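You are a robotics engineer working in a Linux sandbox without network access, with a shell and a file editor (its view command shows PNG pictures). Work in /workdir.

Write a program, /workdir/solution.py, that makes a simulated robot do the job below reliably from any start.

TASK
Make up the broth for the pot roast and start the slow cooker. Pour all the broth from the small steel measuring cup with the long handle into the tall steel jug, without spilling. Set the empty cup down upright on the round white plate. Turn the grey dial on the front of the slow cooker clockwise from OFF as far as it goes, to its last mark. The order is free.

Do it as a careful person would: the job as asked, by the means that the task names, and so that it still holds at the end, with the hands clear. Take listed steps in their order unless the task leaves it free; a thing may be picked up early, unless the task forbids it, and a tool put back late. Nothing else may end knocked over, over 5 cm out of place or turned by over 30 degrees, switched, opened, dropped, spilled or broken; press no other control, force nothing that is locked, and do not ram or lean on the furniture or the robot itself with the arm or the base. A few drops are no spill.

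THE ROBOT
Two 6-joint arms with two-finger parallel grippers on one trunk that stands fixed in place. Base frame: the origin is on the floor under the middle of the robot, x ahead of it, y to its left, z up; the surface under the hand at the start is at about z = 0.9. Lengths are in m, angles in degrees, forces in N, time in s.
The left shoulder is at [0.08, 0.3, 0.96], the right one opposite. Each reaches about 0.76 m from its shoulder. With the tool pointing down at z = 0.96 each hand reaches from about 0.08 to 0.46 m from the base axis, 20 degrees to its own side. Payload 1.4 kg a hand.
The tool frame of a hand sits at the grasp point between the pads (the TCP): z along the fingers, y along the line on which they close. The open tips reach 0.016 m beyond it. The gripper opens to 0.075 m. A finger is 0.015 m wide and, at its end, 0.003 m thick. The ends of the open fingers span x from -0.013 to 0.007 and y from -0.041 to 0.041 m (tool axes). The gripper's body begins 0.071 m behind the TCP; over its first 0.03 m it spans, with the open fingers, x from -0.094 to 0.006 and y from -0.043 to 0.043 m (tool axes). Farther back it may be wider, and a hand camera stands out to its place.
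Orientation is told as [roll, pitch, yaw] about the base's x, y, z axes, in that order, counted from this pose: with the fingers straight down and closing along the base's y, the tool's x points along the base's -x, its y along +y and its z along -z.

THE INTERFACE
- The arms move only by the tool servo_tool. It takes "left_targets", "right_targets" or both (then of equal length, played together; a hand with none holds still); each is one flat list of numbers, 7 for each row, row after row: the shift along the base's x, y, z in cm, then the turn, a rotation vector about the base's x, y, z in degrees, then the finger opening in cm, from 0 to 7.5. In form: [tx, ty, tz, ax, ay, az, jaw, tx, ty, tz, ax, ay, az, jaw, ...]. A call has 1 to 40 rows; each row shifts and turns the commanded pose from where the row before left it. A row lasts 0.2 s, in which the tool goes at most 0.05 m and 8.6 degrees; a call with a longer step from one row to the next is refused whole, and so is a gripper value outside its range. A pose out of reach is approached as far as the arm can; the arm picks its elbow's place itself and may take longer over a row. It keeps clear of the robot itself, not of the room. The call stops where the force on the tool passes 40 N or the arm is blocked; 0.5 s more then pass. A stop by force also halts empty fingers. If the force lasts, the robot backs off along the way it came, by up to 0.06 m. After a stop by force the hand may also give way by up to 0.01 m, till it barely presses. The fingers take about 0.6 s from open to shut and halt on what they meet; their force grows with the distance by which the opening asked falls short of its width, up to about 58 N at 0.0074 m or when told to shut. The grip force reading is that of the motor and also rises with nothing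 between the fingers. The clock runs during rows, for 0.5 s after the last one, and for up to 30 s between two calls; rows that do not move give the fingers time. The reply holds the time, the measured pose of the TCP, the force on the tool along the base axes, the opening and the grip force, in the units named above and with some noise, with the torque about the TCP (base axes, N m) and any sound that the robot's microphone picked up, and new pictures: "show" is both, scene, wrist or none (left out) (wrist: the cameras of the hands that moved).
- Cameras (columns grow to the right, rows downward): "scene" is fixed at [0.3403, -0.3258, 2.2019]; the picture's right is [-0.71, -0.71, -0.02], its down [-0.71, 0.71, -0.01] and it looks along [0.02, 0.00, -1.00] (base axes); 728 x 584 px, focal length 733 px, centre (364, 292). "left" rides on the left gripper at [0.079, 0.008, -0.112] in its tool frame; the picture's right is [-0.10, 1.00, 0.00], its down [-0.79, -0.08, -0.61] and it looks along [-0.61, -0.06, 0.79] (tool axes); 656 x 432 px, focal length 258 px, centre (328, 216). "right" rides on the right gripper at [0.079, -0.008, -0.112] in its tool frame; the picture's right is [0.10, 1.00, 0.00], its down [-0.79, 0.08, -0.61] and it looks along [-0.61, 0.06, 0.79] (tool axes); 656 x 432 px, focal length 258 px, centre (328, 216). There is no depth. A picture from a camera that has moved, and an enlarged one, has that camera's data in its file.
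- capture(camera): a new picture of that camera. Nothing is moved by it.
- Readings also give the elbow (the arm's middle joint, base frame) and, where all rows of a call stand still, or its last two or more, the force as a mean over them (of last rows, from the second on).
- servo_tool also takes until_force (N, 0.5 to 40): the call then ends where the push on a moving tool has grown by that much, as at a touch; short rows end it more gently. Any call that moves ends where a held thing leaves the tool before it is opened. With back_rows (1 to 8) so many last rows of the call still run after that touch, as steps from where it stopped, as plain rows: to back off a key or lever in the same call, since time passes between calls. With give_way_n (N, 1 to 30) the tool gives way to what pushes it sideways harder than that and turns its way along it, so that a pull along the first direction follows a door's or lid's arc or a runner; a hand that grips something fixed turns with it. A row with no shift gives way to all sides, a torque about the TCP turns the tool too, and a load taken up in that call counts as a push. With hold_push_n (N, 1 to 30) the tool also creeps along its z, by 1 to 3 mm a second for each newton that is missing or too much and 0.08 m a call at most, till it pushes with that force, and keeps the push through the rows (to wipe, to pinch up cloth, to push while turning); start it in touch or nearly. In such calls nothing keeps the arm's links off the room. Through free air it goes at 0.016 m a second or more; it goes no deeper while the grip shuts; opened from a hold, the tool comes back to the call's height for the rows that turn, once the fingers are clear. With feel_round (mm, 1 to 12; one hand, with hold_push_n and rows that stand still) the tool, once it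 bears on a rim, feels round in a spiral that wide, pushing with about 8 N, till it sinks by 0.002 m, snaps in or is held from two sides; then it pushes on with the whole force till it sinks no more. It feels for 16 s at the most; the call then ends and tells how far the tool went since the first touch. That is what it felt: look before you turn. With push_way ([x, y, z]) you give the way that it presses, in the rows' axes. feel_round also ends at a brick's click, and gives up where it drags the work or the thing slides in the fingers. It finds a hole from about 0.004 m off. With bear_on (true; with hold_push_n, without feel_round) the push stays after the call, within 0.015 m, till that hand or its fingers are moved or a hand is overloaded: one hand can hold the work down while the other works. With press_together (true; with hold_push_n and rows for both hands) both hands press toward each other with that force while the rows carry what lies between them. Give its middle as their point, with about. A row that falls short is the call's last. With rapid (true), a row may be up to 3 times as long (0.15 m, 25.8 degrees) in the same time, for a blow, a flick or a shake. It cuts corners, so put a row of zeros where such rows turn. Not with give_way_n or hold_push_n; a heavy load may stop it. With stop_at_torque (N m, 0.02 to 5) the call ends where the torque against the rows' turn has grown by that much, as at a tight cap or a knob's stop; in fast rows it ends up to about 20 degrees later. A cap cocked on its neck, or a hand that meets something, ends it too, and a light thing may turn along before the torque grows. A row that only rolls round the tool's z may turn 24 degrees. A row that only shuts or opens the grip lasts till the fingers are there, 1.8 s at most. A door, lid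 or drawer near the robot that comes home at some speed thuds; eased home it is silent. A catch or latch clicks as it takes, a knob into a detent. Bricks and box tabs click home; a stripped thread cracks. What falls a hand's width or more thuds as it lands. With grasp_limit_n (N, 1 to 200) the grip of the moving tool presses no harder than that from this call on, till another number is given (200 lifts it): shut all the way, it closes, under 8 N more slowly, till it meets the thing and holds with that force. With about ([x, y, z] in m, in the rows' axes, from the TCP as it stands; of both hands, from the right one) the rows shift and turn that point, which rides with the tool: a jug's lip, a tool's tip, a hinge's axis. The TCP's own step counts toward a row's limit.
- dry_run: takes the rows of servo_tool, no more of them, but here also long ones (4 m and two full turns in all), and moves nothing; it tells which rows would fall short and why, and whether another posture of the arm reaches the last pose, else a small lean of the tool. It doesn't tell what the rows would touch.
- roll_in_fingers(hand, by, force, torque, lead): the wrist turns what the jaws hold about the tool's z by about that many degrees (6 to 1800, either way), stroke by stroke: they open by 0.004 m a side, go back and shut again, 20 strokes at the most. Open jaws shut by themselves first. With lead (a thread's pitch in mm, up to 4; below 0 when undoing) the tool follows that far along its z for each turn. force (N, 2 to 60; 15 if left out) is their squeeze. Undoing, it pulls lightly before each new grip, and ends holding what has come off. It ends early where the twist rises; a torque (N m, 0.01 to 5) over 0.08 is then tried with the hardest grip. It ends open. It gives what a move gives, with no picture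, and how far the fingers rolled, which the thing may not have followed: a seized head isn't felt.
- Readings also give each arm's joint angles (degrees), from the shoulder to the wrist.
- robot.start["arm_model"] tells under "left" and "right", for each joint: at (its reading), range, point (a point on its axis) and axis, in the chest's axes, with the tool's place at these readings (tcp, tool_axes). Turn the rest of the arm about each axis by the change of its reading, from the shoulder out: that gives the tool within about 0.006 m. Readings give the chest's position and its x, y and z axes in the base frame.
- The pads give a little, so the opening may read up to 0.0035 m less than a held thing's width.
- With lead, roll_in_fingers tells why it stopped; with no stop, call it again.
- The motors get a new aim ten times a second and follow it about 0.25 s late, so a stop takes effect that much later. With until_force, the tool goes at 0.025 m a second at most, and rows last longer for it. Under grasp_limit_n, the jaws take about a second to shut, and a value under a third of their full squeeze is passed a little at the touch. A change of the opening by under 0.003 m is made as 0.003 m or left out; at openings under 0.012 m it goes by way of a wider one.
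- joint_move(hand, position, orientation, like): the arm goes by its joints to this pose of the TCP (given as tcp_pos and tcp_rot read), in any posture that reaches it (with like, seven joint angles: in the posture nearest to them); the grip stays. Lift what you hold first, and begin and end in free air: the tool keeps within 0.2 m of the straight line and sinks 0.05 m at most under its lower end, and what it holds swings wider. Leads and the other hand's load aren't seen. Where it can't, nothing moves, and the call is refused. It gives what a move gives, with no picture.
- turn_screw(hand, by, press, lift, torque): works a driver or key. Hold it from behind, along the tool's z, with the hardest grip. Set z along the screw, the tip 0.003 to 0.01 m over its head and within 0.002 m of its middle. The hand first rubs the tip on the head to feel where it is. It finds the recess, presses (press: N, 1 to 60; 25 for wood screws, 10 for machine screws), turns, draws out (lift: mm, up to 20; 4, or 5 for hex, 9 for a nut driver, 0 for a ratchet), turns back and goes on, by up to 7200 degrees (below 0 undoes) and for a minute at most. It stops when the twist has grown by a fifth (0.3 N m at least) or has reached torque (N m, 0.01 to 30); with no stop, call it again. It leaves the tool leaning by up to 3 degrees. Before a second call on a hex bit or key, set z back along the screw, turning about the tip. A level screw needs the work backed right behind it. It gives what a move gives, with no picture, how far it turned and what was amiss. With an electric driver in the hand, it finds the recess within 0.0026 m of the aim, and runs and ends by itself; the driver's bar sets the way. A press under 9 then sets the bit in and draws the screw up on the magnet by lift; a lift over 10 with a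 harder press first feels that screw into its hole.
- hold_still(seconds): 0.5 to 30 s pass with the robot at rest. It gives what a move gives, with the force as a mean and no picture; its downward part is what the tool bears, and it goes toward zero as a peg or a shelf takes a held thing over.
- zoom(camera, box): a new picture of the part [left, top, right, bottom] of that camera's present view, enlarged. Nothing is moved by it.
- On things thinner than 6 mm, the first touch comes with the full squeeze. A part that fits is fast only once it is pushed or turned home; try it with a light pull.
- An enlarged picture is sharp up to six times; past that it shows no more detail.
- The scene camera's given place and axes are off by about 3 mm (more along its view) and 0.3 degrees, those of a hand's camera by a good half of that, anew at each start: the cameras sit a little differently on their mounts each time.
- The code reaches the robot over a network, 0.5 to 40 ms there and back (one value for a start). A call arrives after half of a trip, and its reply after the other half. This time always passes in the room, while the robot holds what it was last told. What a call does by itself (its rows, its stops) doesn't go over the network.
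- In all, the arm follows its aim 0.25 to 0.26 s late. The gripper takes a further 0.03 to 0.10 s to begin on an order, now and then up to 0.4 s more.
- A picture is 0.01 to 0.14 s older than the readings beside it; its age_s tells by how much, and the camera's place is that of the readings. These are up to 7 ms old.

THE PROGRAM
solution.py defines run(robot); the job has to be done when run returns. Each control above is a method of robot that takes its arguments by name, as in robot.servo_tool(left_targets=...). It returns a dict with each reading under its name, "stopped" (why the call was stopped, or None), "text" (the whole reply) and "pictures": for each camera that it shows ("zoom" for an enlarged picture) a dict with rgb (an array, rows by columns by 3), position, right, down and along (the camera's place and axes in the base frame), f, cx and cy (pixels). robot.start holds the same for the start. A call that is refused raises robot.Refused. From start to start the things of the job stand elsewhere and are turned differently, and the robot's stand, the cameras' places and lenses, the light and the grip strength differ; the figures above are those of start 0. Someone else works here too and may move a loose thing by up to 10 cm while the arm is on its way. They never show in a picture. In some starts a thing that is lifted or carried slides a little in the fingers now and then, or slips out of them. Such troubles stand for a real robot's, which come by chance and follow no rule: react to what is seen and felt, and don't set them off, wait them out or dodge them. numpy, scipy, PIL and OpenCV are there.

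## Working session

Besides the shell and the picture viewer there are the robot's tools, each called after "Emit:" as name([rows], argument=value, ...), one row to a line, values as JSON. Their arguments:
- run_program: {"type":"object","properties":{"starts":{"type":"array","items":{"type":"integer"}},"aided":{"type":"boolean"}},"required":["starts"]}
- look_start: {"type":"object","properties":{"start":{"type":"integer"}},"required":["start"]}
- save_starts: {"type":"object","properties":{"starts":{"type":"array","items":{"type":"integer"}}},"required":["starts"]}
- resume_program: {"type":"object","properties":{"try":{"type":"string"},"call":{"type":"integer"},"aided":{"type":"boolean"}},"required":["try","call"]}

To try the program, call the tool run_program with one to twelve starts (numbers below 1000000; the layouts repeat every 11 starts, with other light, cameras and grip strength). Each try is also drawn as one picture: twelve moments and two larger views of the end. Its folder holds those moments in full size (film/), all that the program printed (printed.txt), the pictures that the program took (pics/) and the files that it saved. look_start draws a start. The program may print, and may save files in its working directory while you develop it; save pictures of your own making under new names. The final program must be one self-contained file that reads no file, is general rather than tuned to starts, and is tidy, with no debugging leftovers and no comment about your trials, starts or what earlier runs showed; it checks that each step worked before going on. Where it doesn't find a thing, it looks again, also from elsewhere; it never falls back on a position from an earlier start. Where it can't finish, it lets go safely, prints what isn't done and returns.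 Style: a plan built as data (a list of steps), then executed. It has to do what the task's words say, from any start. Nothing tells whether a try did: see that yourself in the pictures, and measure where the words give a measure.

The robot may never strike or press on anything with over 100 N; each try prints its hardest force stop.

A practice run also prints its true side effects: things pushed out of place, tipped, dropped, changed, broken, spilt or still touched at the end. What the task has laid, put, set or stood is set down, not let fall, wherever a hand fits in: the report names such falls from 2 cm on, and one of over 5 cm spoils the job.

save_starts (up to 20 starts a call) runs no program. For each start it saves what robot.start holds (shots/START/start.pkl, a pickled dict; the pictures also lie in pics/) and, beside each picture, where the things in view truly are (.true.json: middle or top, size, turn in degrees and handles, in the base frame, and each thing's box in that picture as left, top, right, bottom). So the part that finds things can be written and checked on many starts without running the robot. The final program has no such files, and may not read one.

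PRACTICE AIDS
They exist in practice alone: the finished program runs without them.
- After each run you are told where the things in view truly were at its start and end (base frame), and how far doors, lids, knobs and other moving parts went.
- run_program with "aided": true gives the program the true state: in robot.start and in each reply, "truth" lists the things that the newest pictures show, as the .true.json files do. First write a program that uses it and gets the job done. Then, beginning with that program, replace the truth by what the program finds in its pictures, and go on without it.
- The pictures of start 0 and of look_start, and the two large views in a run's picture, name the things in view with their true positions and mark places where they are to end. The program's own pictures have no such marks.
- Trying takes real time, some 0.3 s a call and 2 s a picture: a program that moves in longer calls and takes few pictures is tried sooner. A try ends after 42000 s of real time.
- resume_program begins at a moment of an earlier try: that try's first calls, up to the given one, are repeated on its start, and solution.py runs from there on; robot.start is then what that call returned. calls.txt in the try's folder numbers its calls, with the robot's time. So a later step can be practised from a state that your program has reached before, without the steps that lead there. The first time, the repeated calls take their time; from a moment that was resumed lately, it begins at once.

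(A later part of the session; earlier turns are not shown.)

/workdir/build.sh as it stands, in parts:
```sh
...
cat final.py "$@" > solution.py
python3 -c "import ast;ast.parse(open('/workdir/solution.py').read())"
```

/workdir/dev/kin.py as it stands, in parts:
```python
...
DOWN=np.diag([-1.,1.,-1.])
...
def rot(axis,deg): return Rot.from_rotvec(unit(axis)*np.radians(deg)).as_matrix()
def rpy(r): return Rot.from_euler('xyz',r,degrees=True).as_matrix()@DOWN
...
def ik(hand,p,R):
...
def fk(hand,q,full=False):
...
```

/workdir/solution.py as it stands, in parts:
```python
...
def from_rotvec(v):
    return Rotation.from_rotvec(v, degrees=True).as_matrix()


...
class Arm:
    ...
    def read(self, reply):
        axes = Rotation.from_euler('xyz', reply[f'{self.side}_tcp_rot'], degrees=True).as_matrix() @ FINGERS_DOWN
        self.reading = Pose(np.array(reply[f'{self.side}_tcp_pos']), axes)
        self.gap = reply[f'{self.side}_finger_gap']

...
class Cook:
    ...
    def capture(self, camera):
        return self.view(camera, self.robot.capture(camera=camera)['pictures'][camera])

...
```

```bash
cd /workdir && sed -n '1,140p' runs/020_start5/trace.txt | cut -c1-260
```

```text
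   0.0 STEP find the cooker, jug, cup and plate
   0.0    pic p01_s # 1 cup ([0.544, 0.278, 0.932], 173.0, 0) jug ([0.631, -0.182, 0.964], -44.0, 0) dial -60.0
   0.0    cooker [ 0.785 -0.248  0.972] yaw 0 merit 0.31
   0.0 locate cooker
   0.0    pic p02_sz # 2 cup ([0.544, 0.278, 0.932], 173.0, 0) jug ([0.631, -0.182, 0.964], -44.0, 0) dial -60.0
   0.0    cooker [ 0.786 -0.248  0.972] yaw 0 merit 0.23
   0.0    jug [ 0.639 -0.187  1.027] yaw 138 merit 0.67
   0.0 locate jug
   0.0    pic p03_sz # 3 cup ([0.544, 0.278, 0.932], 173.0, 0) jug ([0.631, -0.182, 0.964], -44.0, 0) dial -60.0
   0.0    jug [ 0.64  -0.188  1.027] yaw 136 merit 0.67
   0.0    cup [0.585 0.28  0.951] yaw 173 merit 0.47
   0.0 locate cup
   0.0    pic p04_sz # 4 cup ([0.544, 0.278, 0.932], 173.0, 0) jug ([0.631, -0.182, 0.964], -44.0, 0) dial -60.0
   0.0    cup [0.584 0.28  0.951] yaw 173 merit 0.50
   0.0    plate [0.594 0.285 0.92 ] yaw 2 merit 0.67
   0.0 locate plate
   0.0    pic p05_sz # 5 cup ([0.544, 0.278, 0.932], 173.0, 0) jug ([0.631, -0.182, 0.964], -44.0, 0) dial -60.0
   0.0    plate [0.594 0.285 0.92 ] yaw 2 merit 0.60
   0.0 park 0
   0.0 park 0
   0.0 STEP make room in front of the dial
   0.0 locate jug
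   0.0    pic p06_sz # 6 cup ([0.544, 0.278, 0.932], 173.0, 0) jug ([0.631, -0.182, 0.964], -44.0, 0) dial -60.0
   0.0    jug [ 0.639 -0.188  1.027] yaw 136 merit 0.66
   0.0    safest reach the dial: right risk 0.49 cost 0.49 lean 70 at [-0.028 -0.     0.003]
   0.0    safest move the jug aside: right risk 0.28 cost 0.71 lean 54 at [-0.047  0.024 -0.012]
   0.0 move_jug
   0.0    safest move the jug: right risk 0.28 cost 0.32 lean 54 at [-0.047  0.024 -0.012]
   0.0 travel 0.045
 127.3     r # 7 17 [ 0.524 -0.238  1.126] err [-1. -3.  4.] [ 0.8 -0.5 -0.4] gap 0.045 0.0 F [0.2, 0.5, -0.3] [0.02, -0.05, -0.12] 
 127.3 confirm jug
 127.3    pic p07_sz # 8 cup ([0.544, 0.278, 0.932], 173.0, 0) jug ([0.631, -0.182, 0.964], -44.0, 0) dial -60.0
 127.3    jug [ 0.639 -0.187  1.027] yaw 136 merit 0.61
 127.3    pic p08_r # 9 cup ([0.544, 0.278, 0.932], 173.0, 0) jug ([0.631, -0.182, 0.964], -44.0, 0) dial -60.0
 127.3    sight merit 0.64 shift [ 4.575 -7.733 16.796] turn [ 2.2 -2.1  0.1]
 127.3    learn [ 0.8  0.6  0.6  0.9  0.8 -0.6] [ 1.  4. -0.]
 129.6     r # 10 7 [ 0.622 -0.242  1.073] err [-2.  2. -1.] [-0.4  0.5  0. ] gap 0.045 0.1 F [-3.0, 0.6, -1.9] [0.01, 0.08, -0.06] 
 130.3     r # 11 1 [ 0.623 -0.244  1.073] err [-1. -0. -0.] [-0.1  0.3 -0. ] gap 0.045 0.0 F [-9.4, 0.2, -6.2] [-0.02, 0.0, -0.03] 
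 132.8     r # 12 10 [ 0.656 -0.239  1.021] err [-0. -1.  6.] [-0.1 -0.6  0.1] gap 0.045 0.2 F [-3.7, -1.2, -0.1] [-0.01, 0.11, 0.04] 
 133.6     r # 13 1 [ 0.657 -0.239  1.018] err [ 1. -0.  3.] [-0.1 -0.4  0.2] gap 0.045 0.0 F [0.9, -0.5, 2.9] [-0.04, 0.05, 0.02] 
 134.3     r # 14 1 [ 0.657 -0.238  1.014] err [ 1.  0. -1.] [-0.1 -0.1 -0.1] gap 0.045 0.2 F [-0.6, 0.1, 0.8] [0.0, -0.01, 0.06] 
 135.6     r # 15 3 [ 0.656 -0.235  1.012] err [-0.  3. -3.] [0.7 0.3 0.2] gap 0.0074 54.0 F [-5.0, -0.9, 0.2] [0.24, 0.03, 0.19] 
 137.1     r # 16 5 [ 0.652 -0.236  1.016] err [ -5.   2. -24.] [ 0.6  3.2 -0.3] gap 0.0065 54.2 F [-8.1, -0.8, -6.7] [0.23, -0.08, 0.03] 
 137.1       TRUE jug [0.631, -0.18, 0.965] y-48.0 t1 foot [0.898, 1.031]
 138.4     r # 17 4 [ 0.651 -0.238  1.02 ] err [ -6.   0. -21.] [-0.7  3.7  0.2] gap 0.0065 53.6 F [-3.4, -1.1, -5.7] [0.05, -0.17, -0.01] 
 138.4       TRUE jug [0.63, -0.182, 0.965] y-47.0 t3 foot [0.897, 1.033]
 139.8     r # 18 4 [ 0.653 -0.241  1.023] err [ -4.  -3. -18.] [-1.6  3.8  0.1] gap 0.0065 53.6 F [-4.0, 0.1, -8.6] [-0.08, -0.1, 0.07] 
 139.8       TRUE jug [0.631, -0.187, 0.966] y-47.0 t4 foot [0.896, 1.036]
 140.9     r # 19 3 [ 0.659 -0.243  1.025] err [  2.  -5. -16.] [-1.4  2.  -0.2] gap 0.0065 54.2 F [8.2, -0.4, -3.5] [-0.26, 0.05, 0.05] 
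 140.9       TRUE jug [0.64, -0.189, 0.966] y-48.0 t5 foot [0.895, 1.036]
 142.1     r # 20 3 [ 0.659 -0.24   1.027] err [  2.  -2. -14.] [-0.9  1.2 -0.6] gap 0.0065 54.3 F [11.8, 0.6, -3.6] [-0.42, -0.06, 0.03] 
 142.1       TRUE jug [0.641, -0.188, 0.967] y-48.0 t5 foot [0.897, 1.037]
 143.2     r # 21 3 [ 0.659 -0.239  1.036] err [ 2. -1. -4.] [-0.3  0.5 -0.8] gap 0.0065 53.0 F [-4.8, -1.4, -11.8] [-0.42, -0.07, 0.03] 
 143.2       TRUE jug [0.642, -0.187, 0.978] y-49.0 t5 foot [0.907, 1.048]
 144.4     r # 22 1 [ 0.648 -0.243  1.018] err [ -9.  -5. -23.] [-0.9  4.7 -0.7] gap 0.0065 54.1 F [-3.0, -2.7, -0.9] [0.08, 0.42, 0.12] stopped in row 1 (right hand): the arm was blocked; the commanded pose is now the measured one stops so far: 1 stopped in r
 144.4   TROUBLE move_jug the right arm was stopped: stopped in row 1 (right hand): the arm was blocked; the commanded pose is now the measured one
 144.4 recover
 144.4 put_down
 145.6     r # 23 3 [ 0.644 -0.244  1.02 ] err [ -5.  -0. -10.] [0.  2.2 0.2] gap 0.0062 53.5 F [8.8, -1.1, 3.5] [-0.05, 0.65, 0.18]  stops so far: 1
 145.6       TRUE jug [0.626, -0.19, 0.965] y-49.0 t3 foot [0.896, 1.034]
 146.5     r # 24 2 [ 0.644 -0.244  1.02 ] err [ -5.  -0. -10.] [0.  2.2 0.2] gap 0.0062 54.2 F [0.2, -0.7, -0.5] [-0.1, 0.59, 0.1]  stops so far: 1
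 146.5       TRUE jug [0.626, -0.19, 0.965] y-49.0 t3 foot [0.896, 1.034]
 147.4     r # 25 2 [ 0.646 -0.242  1.022] err [-3.  1. -8.] [-0.4  1.5  0.3] gap 0.0062 54.0 F [-5.8, -0.7, -5.4] [-0.19, 0.26, 0.08]  stops so far: 1
 147.4       TRUE jug [0.63, -0.19, 0.966] y-49.0 t5 foot [0.895, 1.036]
 149.0     r # 26 5 [ 0.645 -0.244  1.02 ] err [-5. -1.  0.] [-0.1  0.9  0.4] gap 0.0062 53.7 F [-1.5, -1.4, 0.8] [-0.01, 0.69, 0.31]  stops so far: 1
 149.0       TRUE jug [0.629, -0.191, 0.966] y-49.0 t5 foot [0.895, 1.037]
 149.7     r # 27 1 [ 0.644 -0.244  1.02 ] err [-5. -1.  5.] [-0.   0.7  0.5] gap 0.0062 54.0 F [6.0, -1.2, 6.4] [0.02, 0.96, 0.31]  stops so far: 1
 149.7       TRUE jug [0.629, -0.191, 0.966] y-49.0 t5 foot [0.895, 1.038]
 150.4     r # 28 1 [ 0.644 -0.244  1.02 ] err [-5. -1. 10.] [-0.   0.2  0.4] gap 0.0062 54.3 F [3.3, -1.2, 7.0] [0.01, 1.0, 0.33]  stops so far: 1
 150.4       TRUE jug [0.628, -0.191, 0.966] y-49.0 t5 foot [0.894, 1.038]
 151.2     r # 29 1 [ 0.644 -0.244  1.02 ] err [-6. -1.  4.] [-0.   0.3  0.4] gap 0.0062 54.0 F [-9.4, -1.2, -1.3] [-0.06, 0.51, 0.21]  stops so far: 1
 151.2       TRUE jug [0.628, -0.191, 0.966] y-49.0 t5 foot [0.894, 1.038]
 151.2 let_go
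 152.5     r # 30 3 [ 0.655 -0.243  1.033] err [ 6.  0. 18.] [ 0.5 -3.3  0.3] gap 0.0453 0.1 F [-4.8, -1.5, -2.4] [-0.07, 0.08, 0.01]  stops so far: 1
 152.5       TRUE jug [0.632, -0.192, 0.964] y-49.0 t0 foot [0.9, 1.028]
 155.2     r # 31 11 [ 0.613 -0.246  1.078] err [8. 5. 0.] [ 0.3 -1.2  0.1] gap 0.0453 0.1 F [5.8, 0.8, 2.6] [-0.02, -0.07, -0.04]  stops so far: 1
 155.2       TRUE jug [0.632, -0.192, 0.964] y-49.0 t0 foot [0.9, 1.028]
 156.2     r # 32 2 [ 0.608 -0.246  1.121] err [3. 5. 9.] [ 0.4 -2.   0.1] gap 0.0453 0.1 F [-7.5, -0.4, -5.0] [-0.05, -0.1, 0.0]  stops so far: 1
 156.2       TRUE jug [0.632, -0.192, 0.964] y-49.0 t0 foot [0.9, 1.028]
 156.2 park
 156.2 travel
 160.6     r # 33 19 [ 0.182 -0.489  1.14 ] err [12.  2. 20.] [-1.4 -4.6  0.5] gap 0.0453 0.2 F [0.6, -0.2, -1.2] [-0.07, -0.02, 0.05]  stops so far: 1
 160.6 park
 160.6 park
 160.6 locate jug
 160.6    pic p09_sz # 34 cup ([0.544, 0.278, 0.932], 173.0, 0) jug ([0.632, -0.192, 0.964], -49.0, 0) dial -60.0
 160.6    jug [ 0.639 -0.2    1.027] yaw 130 merit 0.66
 160.6    safest reach the dial: right risk 0.49 cost 0.49 lean 70 at [-0.028 -0.     0.003]
 160.6    safest move the jug aside: right risk 0.30 cost 0.73 lean 54 at [-0.052  0.011 -0.012]
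 160.6 move_jug
 160.6    safest move the jug: right risk 0.30 cost 0.32 lean 54 at [-0.052  0.011 -0.012]
 160.6 travel 0.045
 166.6     r # 35 18 [ 0.577 -0.222  1.146] err [ 9.  3. 24.] [ 1.9 -4.2 -0.3] gap 0.0453 0.1 F [-6.8, -1.2, -2.4] [0.0, -0.02, -0.02]  stops so far: 1
 166.6 confirm jug
 166.6    pic p10_sz # 36 cup ([0.544, 0.278, 0.932], 173.0, 0) jug ([0.632, -0.192, 0.964], -49.0, 0) dial -60.0
 166.6    jug [ 0.639 -0.198  1.027] yaw 130 merit 0.48
 166.6    pic p11_r # 37 cup ([0.544, 0.278, 0.932], 173.0, 0) jug ([0.632, -0.192, 0.964], -49.0, 0) dial -60.0
 166.6    sight merit 0.70 shift [ 3.909 -3.642 15.37 ] turn [ 2.2 -2.1 -0.9]
 166.6    learn [ 0.5  0.6  0.6  1.   0.2 -1.5] [ 1.  2. -0.]
 168.7     r # 38 6 [ 0.633 -0.256  1.073] err [-0.  2. -0.] [ 0.1 -0.   0.4] gap 0.0453 0.0 F [4.5, 0.8, 4.0] [0.01, 0.13, -0.11]  stops so far: 1
 171.2     r # 39 10 [ 0.665 -0.245  1.02 ] err [1. 1. 5.] [-0.  -0.6  0.9] gap 0.0453 0.2 F [-1.8, -0.3, 2.3] [-0.02, 0.04, 0.13]  stops so far: 1
 171.9     r # 40 1 [ 0.666 -0.247  1.012] err [ 2.  0. -3.] [-0.   0.1 -0.2] gap 0.0453 0.0 F [6.5, -0.4, 2.4] [-0.01, 0.05, 0.09]  stops so far: 1
 172.6     r # 41 1 [ 0.664 -0.247  1.008] err [ 0. -0. -7.] [-0.1  0.7 -0.2] gap 0.0453 0.1 F [4.1, 0.1, 2.7] [0.02, 0.01, -0.02]  stops so far: 1
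 173.3     r # 42 1 [ 0.663 -0.247  1.008] err [-1. -0. -7.] [-0.1  1.  -0.2] gap 0.0453 0.1 F [2.6, -0.2, -0.9] [0.02, 0.03, -0.02]  stops so far: 1
 174.9     r # 43 3 [ 0.663 -0.246  1.009] err [-1.  1. -6.] [-0.   1.   0.1] gap 0.0068 54.2 F [7.1, 0.0, 3.1] [0.02, 0.19, 0.0]  stops so far: 1
 176.2     r # 44 4 [ 0.657 -0.249  1.011] err [ -7.  -2. -24.] [-0.8  3.5  0.1] gap 0.0068 53.9 F [-8.9, -0.4, -9.5] [-0.1, -0.39, -0.03]  stops so far: 1
 176.2       TRUE jug [0.626, -0.191, 0.966] y-52.0 t2 foot [0.899, 1.032]
 177.5     r # 45 4 [ 0.656 -0.249  1.013] err [ -8.  -2. -22.] [-1.3  4.3 -0.3] gap 0.0068 53.7 F [-11.1, -0.9, -12.5] [-0.26, -0.32, 0.06]  stops so far: 1
 177.5       TRUE jug [0.624, -0.194, 0.967] y-52.0 t3 foot [0.899, 1.034]
 179.0     r # 46 4 [ 0.664 -0.25   1.02 ] err [  0.  -3. -15.] [-1.1  2.4 -0.6] gap 0.0065 54.2 F [-15.1, -0.4, -14.6] [-0.35, -0.26, 0.02]  stops so far: 1
 179.0       TRUE jug [0.633, -0.194, 0.971] y-52.0 t2 foot [0.904, 1.038]
 180.7     r # 47 3 [ 0.659 -0.253  1.009] err [ -4.  -6. -26.] [-1.8  4.4 -0.9] gap 0.0065 53.5 F [-2.1, -0.2, -1.7] [-0.04, -0.07, 0.09] stopped in row 3 (right hand): the arm was blocked; the commanded pose is now the measured one stops so far: 2 stopped in
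 180.7   TROUBLE move_jug the right arm was stopped: stopped in row 3 (right hand): the arm was blocked; the commanded pose is now the measured one
 180.7 recover
 180.7 put_down
 181.8     r # 48 3 [ 0.656 -0.255  1.01 ] err [ -4.  -2. -14.] [-0.5  2.3 -0.3] gap 0.0062 54.0 F [2.4, -1.0, -0.7] [-0.27, 0.29, 0.14]  stops so far: 2
 181.8       TRUE jug [0.63, -0.197, 0.965] y-54.0 t2 foot [0.899, 1.031]
 182.9     r # 49 3 [ 0.657 -0.254  1.011] err [ -4.  -2. -14.] [-0.4  2.4 -0.2] gap 0.0062 54.4 F [-3.8, -0.6, -5.3] [-0.34, 0.14, 0.06]  stops so far: 2
 182.9       TRUE jug [0.63, -0.197, 0.965] y-53.0 t2 foot [0.899, 1.031]
 184.1     r # 50 3 [ 0.66  -0.254  1.012] err [ -1.  -2. -12.] [-0.2  1.7 -0.4] gap 0.0062 54.4 F [5.2, 0.2, -3.5] [-0.39, 0.0, 0.0]  stops so far: 2
 184.1       TRUE jug [0.633, -0.197, 0.965] y-54.0 t2 foot [0.899, 1.032]
 185.8     r # 51 6 [ 0.657 -0.255  1.011] err [-3. -3. -3.] [ 0.1  1.1 -0.4] gap 0.0062 54.2 F [-0.6, -1.4, 0.5] [-0.23, 0.53, 0.15]  stops so far: 2
 185.8       TRUE jug [0.632, -0.197, 0.966] y-54.0 t3 foot [0.898, 1.034]
 186.5     r # 52 1 [ 0.657 -0.255  1.011] err [-3. -2.  2.] [ 0.1  0.8 -0.4] gap 0.0062 53.6 F [0.9, -0.9, 4.0] [-0.26, 0.77, 0.17]  stops so far: 2
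 186.5       TRUE jug [0.632, -0.197, 0.966] y-54.0 t3 foot [0.898, 1.034]
 187.3     r # 53 1 [ 0.656 -0.255  1.011] err [-4. -3.  6.] [ 0.1  0.3 -0.3] gap 0.0062 53.8 F [-3.3, -1.4, 2.0] [-0.24, 0.75, 0.21]  stops so far: 2
 187.3       TRUE jug [0.632, -0.197, 0.966] y-54.0 t4 foot [0.898, 1.035]
 188.0     r # 54 1 [ 0.656 -0.255  1.011] err [-5. -3. 12.] [ 0.1  0.  -0.3] gap 0.0062 53.8 F [7.3, -1.9, 9.0] [-0.3, 1.17, 0.31]  stops so far: 2
 188.0       TRUE jug [0.631, -0.197, 0.967] y-54.0 t4 foot [0.897, 1.036]
 188.7     r # 55 1 [ 0.655 -0.255  1.011] err [-5. -3.  6.] [ 0.1  0.  -0.4] gap 0.0062 53.0 F [-8.1, -0.8, -1.1] [-0.26, 0.55, 0.17]  stops so far: 2
 188.7       TRUE jug [0.631, -0.197, 0.967] y-54.0 t4 foot [0.897, 1.036]
 188.7 let_go
 190.3     r # 56 3 [ 0.663 -0.253  1.018] err [ 3. -0. 13.] [ 0.6 -2.2 -0.4] gap 0.0453 0.1 F [-8.5, -0.6, -2.8] [-0.11, 0.06, -0.02]  stops so far: 2
 190.3       TRUE jug [0.634, -0.196, 0.964] y-54.0 t0 foot [0.9, 1.028]
 193.0     r # 57 11 [ 0.623 -0.263  1.063] err [ 7.  5. -1.] [ 1.  -0.8  0.4] gap 0.0453 0.0 F [6.5, 0.7, 2.8] [0.01, -0.04, -0.08]  stops so far: 2
 193.0       TRUE jug [0.634, -0.196, 0.964] y-54.0 t0 foot [0.9, 1.028]
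 193.9     r # 58 2 [ 0.619 -0.264  1.107] err [2. 4. 7.] [ 1.  -1.7  0.3] gap 0.0453 0.1 F [-8.2, 1.2, -5.3] [0.04, -0.11, -0.05]  stops so far: 2
 193.9       TRUE jug [0.634, -0.196, 0.964] y-54.0 t0 foot [0.9, 1.028]
 193.9 park
 193.9 travel
```

View /workdir/runs/020_start5/film.png

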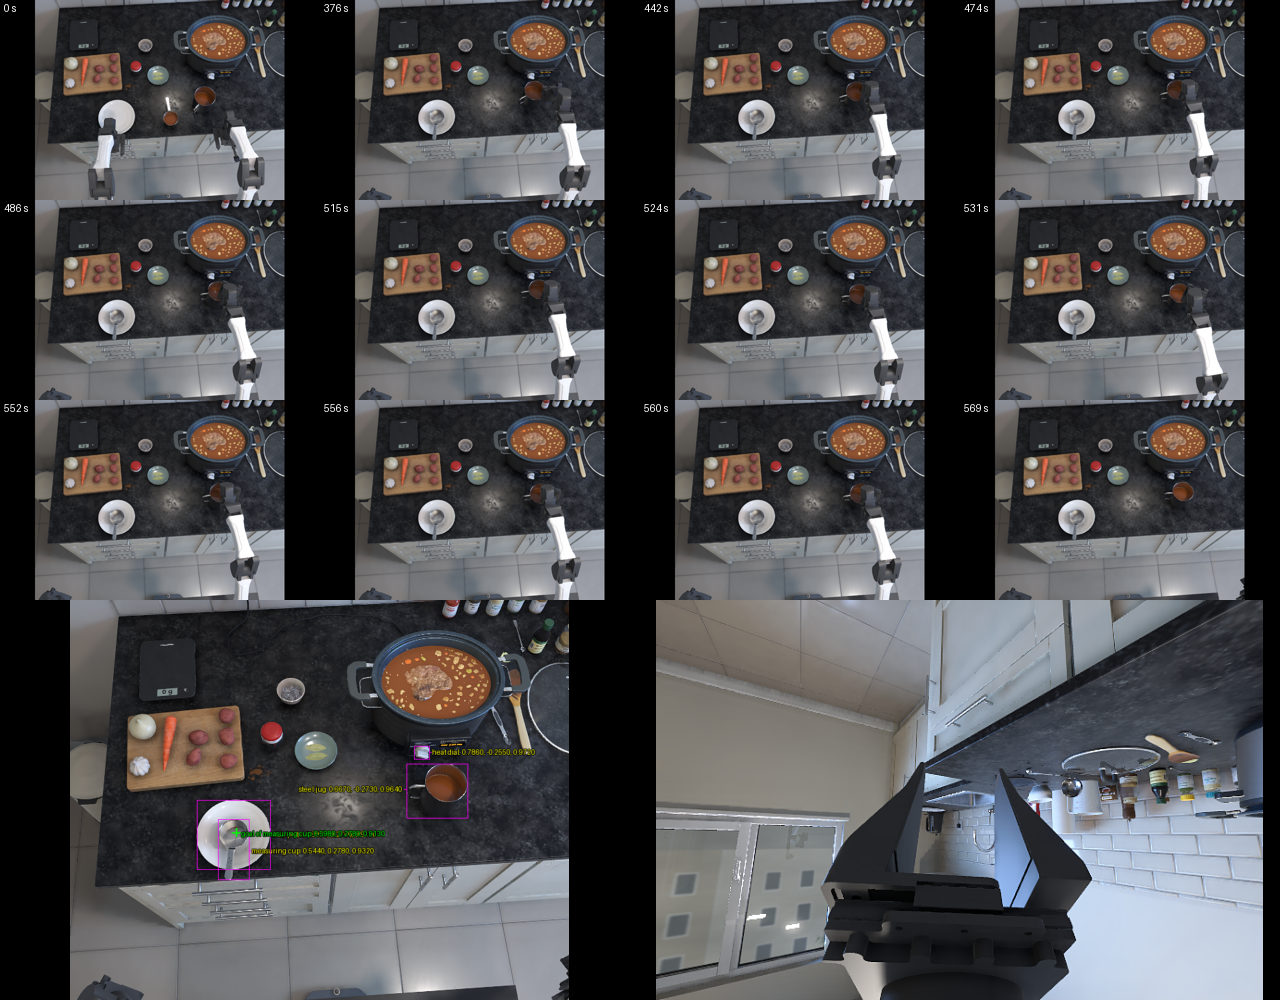

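```bash
cd /workdir && sed -n '66,100p' runs/020_start5/calls.txt | cut -c1-200; grep -m2 "blocked" runs/020_start5/trace.txt | cut -c150-900; cat dev/xlib.py; cat dev/kin.py | head -60
```

```text
66 106.8 s servo_tool
67 109.6 s servo_tool
68 110.5 s servo_tool
69 119.3 s servo_tool
70 119.3 s capture
71 119.3 s capture
72 119.6 s zoom
73 120.0 s zoom
74 120.7 s zoom
75 121.2 s zoom
76 121.4 s zoom
77 127.3 s servo_tool
78 127.3 s zoom
79 127.5 s capture
80 129.6 s servo_tool
81 130.3 s servo_tool
82 132.8 s servo_tool
83 133.6 s servo_tool
84 134.3 s servo_tool
85 135.6 s servo_tool
86 137.1 s servo_tool
87 137.1 s capture
88 138.4 s servo_tool
89 138.4 s capture
90 139.8 s servo_tool
91 139.8 s capture
92 140.9 s servo_tool
93 140.9 s capture
94 142.1 s servo_tool
95 142.1 s capture
96 143.2 s servo_tool
97 143.2 s capture
98 144.4 s servo_tool
99 145.6 s servo_tool
100 145.6 s capture
ow 1 (right hand): the arm was blocked; the commanded pose is now the measured one stops so far: 1 stopped in row 1 (right hand): the arm was blocked; the commanded pose is now the measured one

import pickle,cv2
def toolR(tilt,az,roll=0):
    return rot(Z,az)@rot([0,1,0],-tilt)@DOWN@rot(Z,roll)
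def hd(y): return np.array([np.cos(np.radians(y)),np.sin(np.radians(y)),0])
class X:
    def __init__(s,robot):
        s.r=robot; s.last=robot.start; s.jaw={'left':7.5,'right':7.5}; s.n=0; s.log=[]
    def pose(s,h): return np.array(s.last[h+'_tcp_pos']),rpy(s.last[h+'_tcp_rot'])
    def path(s,h,poses,jaw=None,v=4,w=7,hold=2,rel=False,**kw):
        p0,R0_=s.pose(h)
        if rel: p0,R0_=poses[0]; poses=poses[1:]
        if jaw is not None: s.jaw[h]=jaw
        rows=[]
        for p,R in poses:
            q,sl=ik(h,np.array(p,float),R)
            if (sl<0 or (q<LO).any() or (q>HI).any()) and not rows: print('  UNREACH',q.round(),round(sl,3))
            d=(np.array(p)-p0)*100; a=Rot.from_matrix(R@R0_.T).as_rotvec(degrees=True)
            n=int(max(1,np.ceil(max(np.linalg.norm(d)/v,np.linalg.norm(a)/w))))
            rows+=[[*(d/n),*(a/n),s.jaw[h]]]*n; p0,R0_=np.array(p),R
        rows+=[[0]*6+[s.jaw[h]]]*hold
        for i in range(0,len(rows),40):
            s.last=s.r.servo_tool(**{h+'_targets':[float(x) for r in rows[i:i+40] for x in r]},show='none',**kw)
        pm,Rm=s.pose(h)
        print(h[0],'t',s.last['time'],'err',((pm-p0)*1000).round(),Rot.from_matrix(Rm@R0_.T).as_rotvec(degrees=True).round(1),'F',s.last[h+'_ft_force'],s.last[h+'_ft_torque'],'gap',s.last[h+'_finger_gap'],s.last[h+'_grasp_force'],s.last['stopped'] or '',[l for l in s.last['text'].split('\n') if 'sound' in l or 'heard' in l] or '')
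        return s.last
    def go(s,h,p,R=None,**kw): return s.path(h,[(p,s.pose(h)[1] if R is None else R)],**kw)
    def grip(s,h,jaw,**kw): return s.path(h,[s.pose(h)],jaw=jaw,**kw)
    def shot(s,cam,name,box=None):
        r=s.r.capture(camera=cam) if box is None else s.r.zoom(camera=cam,box=[int(b) for b in box])
        pic=r['pictures']['zoom' if box is not None else cam]
        s.truth={t['name']:t for t in (r.get('truth') or [])}
        cv2.imwrite(name+'.png',pic['rgb'][...,::-1])
        pickle.dump(dict(pic=pic,last={k:v for k,v in s.last.items() if k!='pictures'},truth=r.get('truth')),open(name+'.pkl','wb'))
        return pic
    def look(s,cam,name,P,size):
        pic=s.r.start['pictures']['scene'] if cam=='scene' else s.shot(cam,name+'_full'); u,v,d=project(pic,P); h=pic['f']*size/d/2
        H,W=pic['rgb'].shape[:2]
        return s.shot(cam,name,[max(0,u-h*1.3),max(0,v-h),min(W,u+h*1.3),min(H,v+h)])
    def tr(s,n):
        t=s.truth.get(n,{}); print('   TRUE',n,{k:t.get(k) for k in t if k not in('name','box','size','moves','shut_open','axis','pivot')})
def project(pic,P):
    d=np.asarray(P)-pic['position']; z=d@pic['along']
    return pic['cx']+pic['f']*(d@pic['right'])/z,pic['cy']+pic['f']*(d@pic['down'])/z,z
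import numpy as np
from scipy.spatial.transform import Rotation as Rot
DOWN=np.diag([-1.,1.,-1.])
Z=np.array([0,0,1.])
def unit(v):
    v=np.asarray(v,float); return v/np.linalg.norm(v,axis=-1,keepdims=True)
def rot(axis,deg): return Rot.from_rotvec(unit(axis)*np.radians(deg)).as_matrix()
def rpy(r): return Rot.from_euler('xyz',r,degrees=True).as_matrix()@DOWN
BASE={'left':np.array([.06,.3,.96]),'right':np.array([.06,-.3,.96])}
R0,L1,FA,FB,L4,L6,OFF=.02,.264,.245,.06,.074,.1663,.044
L2=np.hypot(FA,FB); BEND=np.arctan2(FB,FA)
LO=np.array([-140,-88,14,-88,-88,-118.]);HI=np.array([140,118,175,88,88,118.])
def ik(hand,p,R):
    x,z=R[...,0],R[...,2]
    w=p-L6*z-OFF*x-BASE[hand]
    q1=np.arctan2(w[...,1],w[...,0])
    e=np.stack([np.cos(q1),np.sin(q1),0*q1],-1); n=np.stack([-np.sin(q1),np.cos(q1),0*q1],-1)
    zn=(z*n).sum(-1); q5=np.arcsin(np.clip(zn,-1,1))
    pitch=np.arctan2((z*e).sum(-1),z[...,2])%(2*np.pi)
    r=(w*e).sum(-1)-R0-L4*np.sin(pitch); h=w[...,2]-L4*np.cos(pitch)
    D=np.hypot(r,h)
    c=(D*D-L1*L1-L2*L2)/(2*L1*L2)
    g=np.arccos(np.clip(c,-1,1))
    q2=np.arctan2(r,h)-np.arctan2(L2*np.sin(g),L1+L2*np.cos(g))
    q3=g+BEND; q4=pitch-q2-q3
    x0=e*np.cos(pitch)[...,None]-Z*np.sin(pitch)[...,None]
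    y0=np.cross(z,x0)
    q6=np.arctan2((x*y0).sum(-1),(x*x0).sum(-1))
    q=np.degrees(np.stack([q1,q2,q3,q4,q5,q6],-1))
    return q,L1+L2-D
def fk(hand,q,full=False):
    q=np.radians(np.asarray(q,float)); q1,q2,q3,q4,q5,q6=[q[...,i,None] for i in range(6)]
    e=np.concatenate([np.cos(q1),np.sin(q1),0*q1],-1); n=np.concatenate([-np.sin(q1),np.cos(q1),0*q1],-1)
    d=lambda a:e*np.sin(a)+Z*np.cos(a)
    s=BASE[hand]+R0*e; el=s+L1*d(q2); j4=el+L2*d(q2+q3-BEND); P=q2+q3+q4
    w=j4+L4*d(P); z=d(P)*np.cos(q5)+n*np.sin(q5); x0=d(P+np.pi/2); y0=np.cross(z,x0)
    x=x0*np.cos(q6)+y0*np.sin(q6); y=np.cross(z,x)
    p=w+L6*z+OFF*x; R=np.stack([x,y,z],-1)
    return (p,R,s,el,j4,w) if full else (p,R)
```

```bash
cd /workdir && cat > dev/j1.py <<'EOF'
import numpy as np
from scipy.spatial.transform import Rotation as Rot
np.set_printoptions(suppress=True,precision=1,linewidth=200)
def run(robot):
    last=robot.start
    P=np.array(last['right_tcp_pos']);R=Rot.from_euler('xyz',last['right_tcp_rot'],degrees=True)
    def step(d,a=(0,0,0),n=2,**kw):
        nonlocal P,R,last
        row=[*(np.array(d)/10/n),*(np.array(a)/n),0]
        last=robot.servo_tool(right_targets=[float(x) for x in row*n],show='none',**kw)
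        P=P+np.array(d)/1000;R=Rot.from_rotvec(a,degrees=True)*R
        p=np.array(last['right_tcp_pos']);r=Rot.from_euler('xyz',last['right_tcp_rot'],degrees=True)
        t={t['name']:t for t in robot.capture(camera='scene')['truth']}['steel jug']
        print(d,a,'p',(p*1000).round(),'lag',((P-p)*1000).round(),(R*r.inv()).as_rotvec(degrees=True),'q',np.array(last['right_joint angles']),'F',last['right_ft_force'],t['centre'],t['yaw'],t['tilt'],t['foot_top_z'][0],(last['stopped'] or '')[:60])
        return last['stopped']
    for k in range(20):
        if step((0,0,10)): break
EOF
cp dev/j1.py solution.py
```

```text
(no output)
```

Emit:
resume_program(try="020_start5", call=85, aided=true)

```text
start 5: the program ran to its end; ended at 152 s after 40 calls; force stops 0; side effects: broth jug was pushed out of place; broth jug is still touched; picture: runs/021_start5/film.png
truly, at the start (base frame, m): measuring cup middle [0.603, -0.009, 0.926], turned 5.0 degrees; steel jug middle [0.631, -0.182, 0.964], turned -44.0 degrees; side plate middle [0.598, 0.278, 0.91], turned 30.0 degrees; heat dial middle [0.786, -0.255, 0.972], turned to -60.0 degrees (shut -60.0, open 60.0); top drawer unit drawer middle [0.712, 0.312, 0.779], slid to 0.0 (shut 0.0, open 0.475); second drawer unit drawer middle [0.712, 0.312, 0.635], slid to 0.0 (shut 0.0, open 0.475); timer key middle [0.795, -0.319, 0.963], slid to -0.0 (shut 0.0, open 0.002); clear key middle [0.795, -0.358, 0.963], slid to -0.0 (shut 0.0, open 0.002); red potato middle [0.813, 0.287, 0.939], turned -45.0 degrees; left pantry cupboard door middle [0.514, -0.151, 0.511], turned to 0.0 degrees (shut 0.0, open 108.0); right pantry cupboard door middle [0.514, -0.449, 0.511], turned to 0.0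 degrees (shut 0.0, open 108.0); red potato middle [0.828, 0.384, 0.939], turned -61.0 degrees
truly, at the end (base frame, m): measuring cup middle [0.544, 0.278, 0.932], turned 173.0 degrees; steel jug middle [0.614, -0.19, 0.978], turned -51.0 degrees; side plate middle [0.598, 0.278, 0.91], turned 30.0 degrees; heat dial middle [0.786, -0.255, 0.972], turned to -60.0 degrees (shut -60.0, open 60.0); timer key middle [0.795, -0.319, 0.963], slid to -0.0 (shut 0.0, open 0.002); clear key middle [0.795, -0.358, 0.963], slid to -0.0 (shut 0.0, open 0.002); onion piece middle [0.869, -0.296, 1.066], turned -6.0 degrees; onion piece middle [0.874, -0.223, 1.065], turned -162.0 degrees; onion piece middle [0.894, -0.318, 1.066], turned -128.0 degrees; onion piece middle [0.908, -0.36, 1.065], turned -114.0 degrees; onion piece middle [0.928, -0.171, 1.066], turned -82.0 degrees; slow cooker middle [0.944, -0.3, 0.991], turned -90.0 degrees; slow cooker pot middle [0.95, -0.3, 1.036], turned -90.0 degrees; beef roast middle [0.949, -0.275, 1.026], turned -91.0 degrees; onion piece middle [0.958, -0.432, 1.065], turned -150.0 degrees; bay leaf middle [0.825, 0.037, 0.905], turned -86.0 degrees
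truly, parts that move: heat dial turns from -60 (shut) to 60 (open) degrees: -60 at the start, -60 to -60 on the way, -60 at the end; top drawer unit drawer slides from 0 (shut) to 475 (open) mm: 0 at the start, 0 to 0 on the way, 0 at the end; second drawer unit drawer slides from 0 (shut) to 475 (open) mm: 0 at the start, 0 to 0 on the way, 0 at the end; timer key slides from 0 (shut) to 2 (open) mm: -0 at the start, -0 to -0 on the way, -0 at the end; clear key slides from 0 (shut) to 2 (open) mm: -0 at the start, -0 to -0 on the way, -0 at the end; left pantry cupboard door turns from 0 (shut) to 108 (open) degrees: 0 at the start, 0 to 0 on the way, 0 at the end; right pantry cupboard door turns from 0 (shut) to 108 (open) degrees: 0 at the start, 0 to 0 on the way, 0 at the end
0, 0, 10) (0, 0, 0) p [ 645. -251. 1035.] lag [14.  6. 61.] [  2.5 -10.    0.5] q [ 3.8 47.   0.  34.7 52.9 85.8 -3.3] F [-14.4, -1.1, -14.3] [0.621, -0.187, 0.966] -51.0 4 0.897 
(0, 0, 10) (0, 0, 0) p [ 648. -252. 1046.] lag [11.  7. 61.] [ 2.8 -9.8  0.6] q [ 3.8 53.   0.  20.8 60.5 86.1 -3.4] F [-7.2, -0.6, -8.5] [0.619, -0.188, 0.967] -51.0 5 0.898 
(0, 0, 10) (0, 0, 0) p [ 647. -251. 1046.] lag [12.  6. 70.] [  2.9 -10.2   0.5] q [ 3.9 54.4  0.  17.6 62.7 86.1 -3.5] F [-1.2, -0.5, -6.6] [0.62, -0.189, 0.976] -51.0 4 0.906 
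(0, 0, 10) (0, 0, 0) p [ 646. -252. 1030.] lag [14.  7. 97.] [  3.1 -12.6   0.6] q [ 3.8 57.2  0.  15.  65.1 86.1 -3.5] F [5.9, 0.2, -8.6] [0.62, -0.189, 0.968] -51.0 5 0.898 
(0, 0, 10) (0, 0, 0) p [ 648. -252. 1040.] lag [11.  7. 97.] [  3.  -10.9   0.7] q [ 3.8 56.5  0.  14.6 64.2 86.1 -3.5] F [5.3, 0.1, -7.5] [0.62, -0.189, 0.967] -51.0 5 0.897 
(0, 0, 10) (0, 0, 0) p [ 648. -252. 1040.] lag [ 11.   8. 107.] [  3.  -10.9   0.7] q [ 3.8 56.6  0.  14.4 64.5 86.1 -3.5] F [5.0, 0.7, -7.1] [0.62, -0.189, 0.967] -51.0 5 0.897 
(0, 0, 10) (0, 0, 0) p [ 645. -253. 1040.] lag [ 14.   8. 116.] [  3.2 -11.4   0.6] q [ 3.8 56.2  0.  14.9 64.9 86.2 -3.7] F [4.1, 0.3, -7.6] [0.617, -0.189, 0.968] -51.0 5 0.898 
(0, 0, 10) (0, 0, 0) p [ 645. -253. 1041.] lag [ 14.   8. 126.] [  3.2 -11.4   0.6] q [ 3.8 56.2  0.  14.7 65.  86.2 -3.7] F [5.3, -1.4, -7.6] [0.616, -0.19, 0.968] -51.0 5 0.898 
(0, 0, 10) (0, 0, 0) p [ 644. -252. 1044.] lag [ 16.   8. 132.] [  3.1 -11.2   0.5] q [ 3.9 55.7  0.  14.9 65.1 86.2 -3.7] F [4.5, 0.1, -6.9] [0.615, -0.19, 0.971] -51.0 5 0.901 
(0, 0, 10) (0, 0, 0) p [ 644. -252. 1044.] lag [ 16.   8. 142.] [  3.1 -11.2   0.5] q [ 3.8 55.8  0.  14.8 65.2 86.2 -3.7] F [4.7, 0.3, -8.0] [0.615, -0.19, 0.971] -51.0 5 0.901 
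(0, 0, 10) (0, 0, 0) p [ 643. -252. 1046.] lag [ 16.   7. 150.] [  3.2 -11.    0.6] q [ 3.9 55.5  0.  14.9 65.2 86.2 -3.7] F [4.7, -0.1, -7.5] [0.615, -0.19, 0.973] -51.0 5 0.903 
(0, 0, 10) (0, 0, 0) p [ 642. -252. 1048.] lag [ 17.   7. 158.] [  3.1 -10.9   0.6] q [ 3.9 55.2  0.  14.9 65.2 86.2 -3.7] F [4.4, 0.1, -8.0] [0.615, -0.19, 0.975] -51.0 5 0.905 
(0, 0, 10) (0, 0, 0) p [ 642. -252. 1050.] lag [ 17.   7. 167.] [  3.1 -10.8   0.6] q [ 3.9 55.   0.  15.1 65.2 86.2 -3.7] F [5.4, 0.7, -7.7] [0.615, -0.19, 0.976] -51.0 5 0.906 
(0, 0, 10) (0, 0, 0) p [ 642. -252. 1051.] lag [ 17.   8. 176.] [  3.1 -10.7   0.7] q [ 3.8 55.   0.  14.9 65.3 86.2 -3.6] F [5.4, 1.1, -7.7] [0.614, -0.19, 0.978] -51.0 5 0.907
```

```bash
cd /workdir && head -8 runs/021_start5/printed.txt | cut -c1-220; cat > dev/j2.py <<'EOF'
import numpy as np
from scipy.spatial.transform import Rotation as Rot
np.set_printoptions(suppress=True,precision=1,linewidth=200)
#KIN
def run(robot):
    last=robot.start
    P=np.array(last['right_tcp_pos'])+[0,0,-.005];R=rpy(last['right_tcp_rot'])
    def goto(p1,R1,n=3,**kw):
        nonlocal P,R,last
        d=(p1-P)*1000;a=Rot.from_matrix(R1@R.T).as_rotvec(degrees=True)
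        row=[*(d/10/n),*(a/n),0]
        last=robot.servo_tool(right_targets=[float(x) for x in row*n],show='none',**kw)
        P,R=p1,R1
        p=np.array(last['right_tcp_pos']);r=rpy(last['right_tcp_rot'])
        t={t['name']:t for t in robot.capture(camera='scene')['truth']}['steel jug']
        qc,sl=ik('right',P,R);q=ik('right',p,r)[0]
        print('p',(p*1000).round(),'lag',((P-p)*1000).round(),Rot.from_matrix(R@r.T).as_rotvec(degrees=True),'q',q,'dq',qc-q,'sl',round(sl*1000),'Fz',last['right_ft_force'][2],t['centre'],t['yaw'],t['tilt'],t['foot_top_z'][0],(last['stopped'] or '')[:60])
        return last['stopped']
    p0,R0_=np.array(last['right_tcp_pos']),rpy(last['right_tcp_rot'])
    qg=ik('right',p0+[0,0,.027],R0_)[0];qc=ik('right',P,R)[0]
    for k in range(10):
        q=ik('right',np.array(last['right_tcp_pos']),rpy(last['right_tcp_rot']))[0]
        qc=qc+np.clip(qg-q,-3,3)
        if goto(*fk('right',qc)): break
EOF
python3 - <<'EOF'
s=open('/workdir/dev/j2.py').read().replace('#KIN',open('/workdir/dev/kin.py').read())
open('/workdir/solution.py','w').write(s)
EOF
```

```text
(0, 0, 10) (0, 0, 0) p [ 658. -244. 1028.] lag [ 1. -1.  9.] [-0.5 -0.9  0.2] q [ 3.8 37.1  0.  59.7 28.3 84.1 -1.7] F [-6.2, -0.9, -2.1] [0.633, -0.18, 0.964] -46.0 1 0.899 
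(0, 0, 10) (0, 0, 0) p [ 657. -244. 1028.] lag [ 2. -1. 18.] [-0.4 -2.3  0.2] q [ 3.8 38.1  0.  56.9 31.4 84.1 -1.6] F [-13.0, -0.5, -7.7] [0.632, -0.18, 0.964] -47.0 1 0.899 
(0, 0, 10) (0, 0, 0) p [ 655. -245. 1030.] lag [ 4. -0. 27.] [-0.1 -3.7  0.4] q [ 3.9 39.4  0.  53.5 35.1 84.4 -1.6] F [-9.9, -0.7, -7.4] [0.631, -0.18, 0.965] -48.0 1 0.899 
(0, 0, 10) (0, 0, 0) p [ 655. -246. 1031.] lag [ 5.  1. 36.] [ 0.3 -5.   0.5] q [ 3.8 41.   0.  49.6 38.6 84.6 -1.9] F [-9.6, -1.0, -9.4] [0.631, -0.181, 0.965] -48.0 2 0.899 
(0, 0, 10) (0, 0, 0) p [ 652. -248. 1032.] lag [ 7.  3. 44.] [ 1.  -6.3  0.3] q [ 3.8 42.5  0.  45.8 42.4 84.8 -2.5] F [-9.3, -0.4, -9.2] [0.627, -0.183, 0.966] -48.0 3 0.898 
(0, 0, 10) (0, 0, 0) p [ 649. -249. 1034.] lag [10.  5. 52.] [ 1.8 -8.   0.6] q [ 3.8 44.1  0.  41.4 47.  85.4 -2.8] F [-9.8, -1.0, -11.5] [0.622, -0.186, 0.967] -48.0 4 0.899 
(0, 0, 10) (0, 0, 0) p [ 645. -251. 1035.] lag [14.  6. 61.] [  2.5 -10.    0.5] q [ 3.8 47.   0.  34.7 52.9 85.8 -3.3] F [-14.4, -1.1, -14.3] [0.621, -0.187, 0.966] -51.0 4 0.897 
(0, 0, 10) (0, 0, 0) p [ 648. -252. 1046.] lag [11.  7. 61.] [ 2.8 -9.8  0.6] q [ 3.8 53.   0.  20.8 60.5 86.1 -3.4] F [-7.2, -0.6, -8.5] [0.619, -0.188, 0.967] -51.0 5 0.898 
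```

Emit:
resume_program(try="020_start5", call=85, aided=true)

```text
start 5: the program ran to its end; ended at 145 s after 14 calls; force stops 0; side effects: none; picture: runs/022_start5/film.png
truly, at the start (base frame, m): measuring cup middle [0.603, -0.009, 0.926], turned 5.0 degrees; steel jug middle [0.631, -0.182, 0.964], turned -44.0 degrees; side plate middle [0.598, 0.278, 0.91], turned 30.0 degrees; heat dial middle [0.786, -0.255, 0.972], turned to -60.0 degrees (shut -60.0, open 60.0); top drawer unit drawer middle [0.712, 0.312, 0.779], slid to 0.0 (shut 0.0, open 0.475); second drawer unit drawer middle [0.712, 0.312, 0.635], slid to 0.0 (shut 0.0, open 0.475); timer key middle [0.795, -0.319, 0.963], slid to -0.0 (shut 0.0, open 0.002); clear key middle [0.795, -0.358, 0.963], slid to -0.0 (shut 0.0, open 0.002); red potato middle [0.813, 0.287, 0.939], turned -45.0 degrees; left pantry cupboard door middle [0.514, -0.151, 0.511], turned to 0.0 degrees (shut 0.0, open 108.0); right pantry cupboard door middle [0.514, -0.449, 0.511], turned to 0.0 degrees (shut 0.0, open 108.0); red potato middle [0.828, 0.384, 0.939], turned -61.0 degrees
truly, at the end (base frame, m): measuring cup middle [0.544, 0.278, 0.932], turned 173.0 degrees; steel jug middle [0.637, -0.189, 0.964], turned -42.0 degrees; side plate middle [0.598, 0.278, 0.91], turned 30.0 degrees; heat dial middle [0.786, -0.255, 0.972], turned to -60.0 degrees (shut -60.0, open 60.0); onion piece middle [0.874, -0.223, 1.065], turned -162.0 degrees; onion piece middle [0.869, -0.296, 1.066], turned -6.0 degrees; onion piece middle [0.894, -0.318, 1.066], turned -128.0 degrees; onion piece middle [0.908, -0.36, 1.065], turned -114.0 degrees; onion piece middle [0.928, -0.171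, 1.066], turned -82.0 degrees; slow cooker pot middle [0.95, -0.3, 1.036], turned -90.0 degrees; beef roast middle [0.949, -0.275, 1.026], turned -91.0 degrees; slow cooker middle [0.944, -0.3, 0.991], turned -90.0 degrees; onion piece middle [0.958, -0.432, 1.065], turned -150.0 degrees; celery slice middle [0.979, -0.396, 1.066], turned -87.0 degrees; carrot slice middle [1.02, -0.231, 1.064], turned -58.0 degrees; onion piece middle [0.996, -0.377, 1.065], turned -45.0 degrees
truly, parts that move: heat dial turns from -60 (shut) to 60 (open) degrees: -60 at the start, -60 to -60 on the way, -60 at the end; top drawer unit drawer slides from 0 (shut) to 475 (open) mm: 0 at the start, 0 to 0 on the way, 0 at the end; second drawer unit drawer slides from 0 (shut) to 475 (open) mm: 0 at the start, 0 to 0 on the way, 0 at the end; timer key slides from 0 (shut) to 2 (open) mm: -0 at the start, -0 to -0 on the way, -0 at the end; clear key slides from 0 (shut) to 2 (open) mm: -0 at the start, -0 to -0 on the way, -0 at the end; left pantry cupboard door turns from 0 (shut) to 108 (open) degrees: 0 at the start, 0 to 0 on the way, 0 at the end; right pantry cupboard door turns from 0 (shut) to 108 (open) degrees: 0 at the start, 0 to 0 on the way, 0 at the end
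p [ 659. -245. 1027.] lag [ 0.  0. -6.] [-0.7  0.4  0.2] q [ 3.7 37.5 59.2 28.4  6.1 -1.6] dq [ 0.1  0.4  0.5 -0.4 -0.3 -0.6] sl 41 Fz -0.4 [0.633, -0.18, 0.964] -46.0 0 0.9 
p [ 658. -244. 1028.] lag [ 0. -1.  1.] [-1.  -0.5  0.3] q [ 3.9 38.5 56.4 31.5  6.  -1.7] dq [ 0.1 -0.2  0.4 -0.5 -0.4 -1. ] sl 36 Fz -0.4 [0.633, -0.18, 0.964] -47.0 1 0.899 
p [ 653. -245. 1030.] lag [ 5. -1. 21.] [-0.7 -3.8  0.5] q [ 3.9 39.1 53.9 35.1  5.6 -2.1] dq [ 0.  -1.4 -0.1 -2.2 -0.2 -1.1] sl 31 Fz -8.2 [0.63, -0.18, 0.965] -48.0 1 0.898 
p [ 653. -248. 1033.] lag [10.  2. 42.] [ 0.6 -7.5  0.2] q [ 3.8 39.2 52.9 36.   5.4 -3.2] dq [ 0.1 -2.6 -0.1 -4.7  0.2 -0. ] sl 30 Fz -7.7 [0.629, -0.182, 0.965] -47.0 3 0.897 
p [ 653. -246. 1035.] lag [14.  3. 62.] [  1.8 -10.7   0.1] q [ 4.  38.7 53.5 35.4  5.3 -3.1] dq [-0.1 -3.4 -0.8 -6.7  0.7  0.8] sl 30 Fz 0.6 [0.629, -0.182, 0.965] -47.0 3 0.897 
p [ 656. -248. 1039.] lag [14.  6. 78.] [  3.1 -12.9   0.4] q [ 3.8 38.7 53.4 34.6  5.  -3. ] dq [-0.1 -4.2 -1.2 -7.8  1.5  1.7] sl 29 Fz -3.5 [0.634, -0.184, 0.967] -48.0 4 0.898 
p [ 673. -244. 1119.] lag [-3.  5. 13.] [ 1.3 -2.   0.7] q [ 3.5 35.4 50.2 27.5  6.5 -1.4] dq [ 0.2 -1.7  1.5 -1.9  0.9  0.9] sl 28 Fz -0.8 [0.637, -0.189, 0.964] -42.0 0 0.9 stopped in row 3 (right hand): the held thing left the tool;
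```

```bash
cd /workdir && cat > dev/j3.py <<'EOF'
import numpy as np
from scipy.spatial.transform import Rotation as Rot
np.set_printoptions(suppress=True,precision=1,linewidth=200)
#KIN
def toolR(tilt,az,roll=0):
    return rot(Z,az)@rot([0,1,0],-tilt)@DOWN@rot(Z,roll)
def run(robot):
    last=robot.start
    def meas(): return np.array(last['right_tcp_pos']),rpy(last['right_tcp_rot'])
    P,R=meas()
    def goto(p1,R1,n=None,say=True,**kw):
        nonlocal P,R,last
        d=(p1-P)*1000;a=Rot.from_matrix(R1@R.T).as_rotvec(degrees=True)
        n=n or int(max(1,np.linalg.norm(d)/20,np.linalg.norm(a)/5))+1
        row=[*(d/10/n),*(a/n),0]
        last=robot.servo_tool(right_targets=[float(x) for x in row*n],show='none',**kw)
        P,R=p1,R1
        p,r=meas()
        qc,sl=ik('right',P,R);q=ik('right',p,r)[0]
        if say or last['stopped']: print('p',(p*1000).round(),'lag',((P-p)*1000).round(),Rot.from_matrix(R@r.T).as_rotvec(degrees=True),'dq',qc-q,'sl',round(sl*1000),'Fz',last['right_ft_force'][2],(last['stopped'] or '')[:60])
        if last['stopped']: P,R=meas()
        return last['stopped']
    for x,lean,joint in ((.62,50,None),(.62,50,1),(.62,50,3),(.53,25,None)):
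        print('---',x,lean,joint)
        goto(np.array([P[0],P[1],1.1]),R,say=False)
        goto(np.array([x,-.36,1.1]),toolR(lean,-6),say=False)
        goto(np.array([x,-.36,.91]),toolR(lean,-6))
        for k in range(16):
            if joint is None: s=goto(P-[0,0,.012],R,1,say=k>4)
            else:
                qc=ik('right',P,R)[0];qc[joint]+=1.3;s=goto(*fk('right',qc),1,say=k>2)
            if s: break
EOF
cat > dev/mk.sh <<'EOF'
python3 - "$1" <<'E'
import sys
s=open(sys.argv[1]).read().replace('#KIN',open('/workdir/dev/kin.py').read())
open('/workdir/solution.py','w').write(s)
E
EOF
sh dev/mk.sh dev/j3.py
```

```text
(no output)
```

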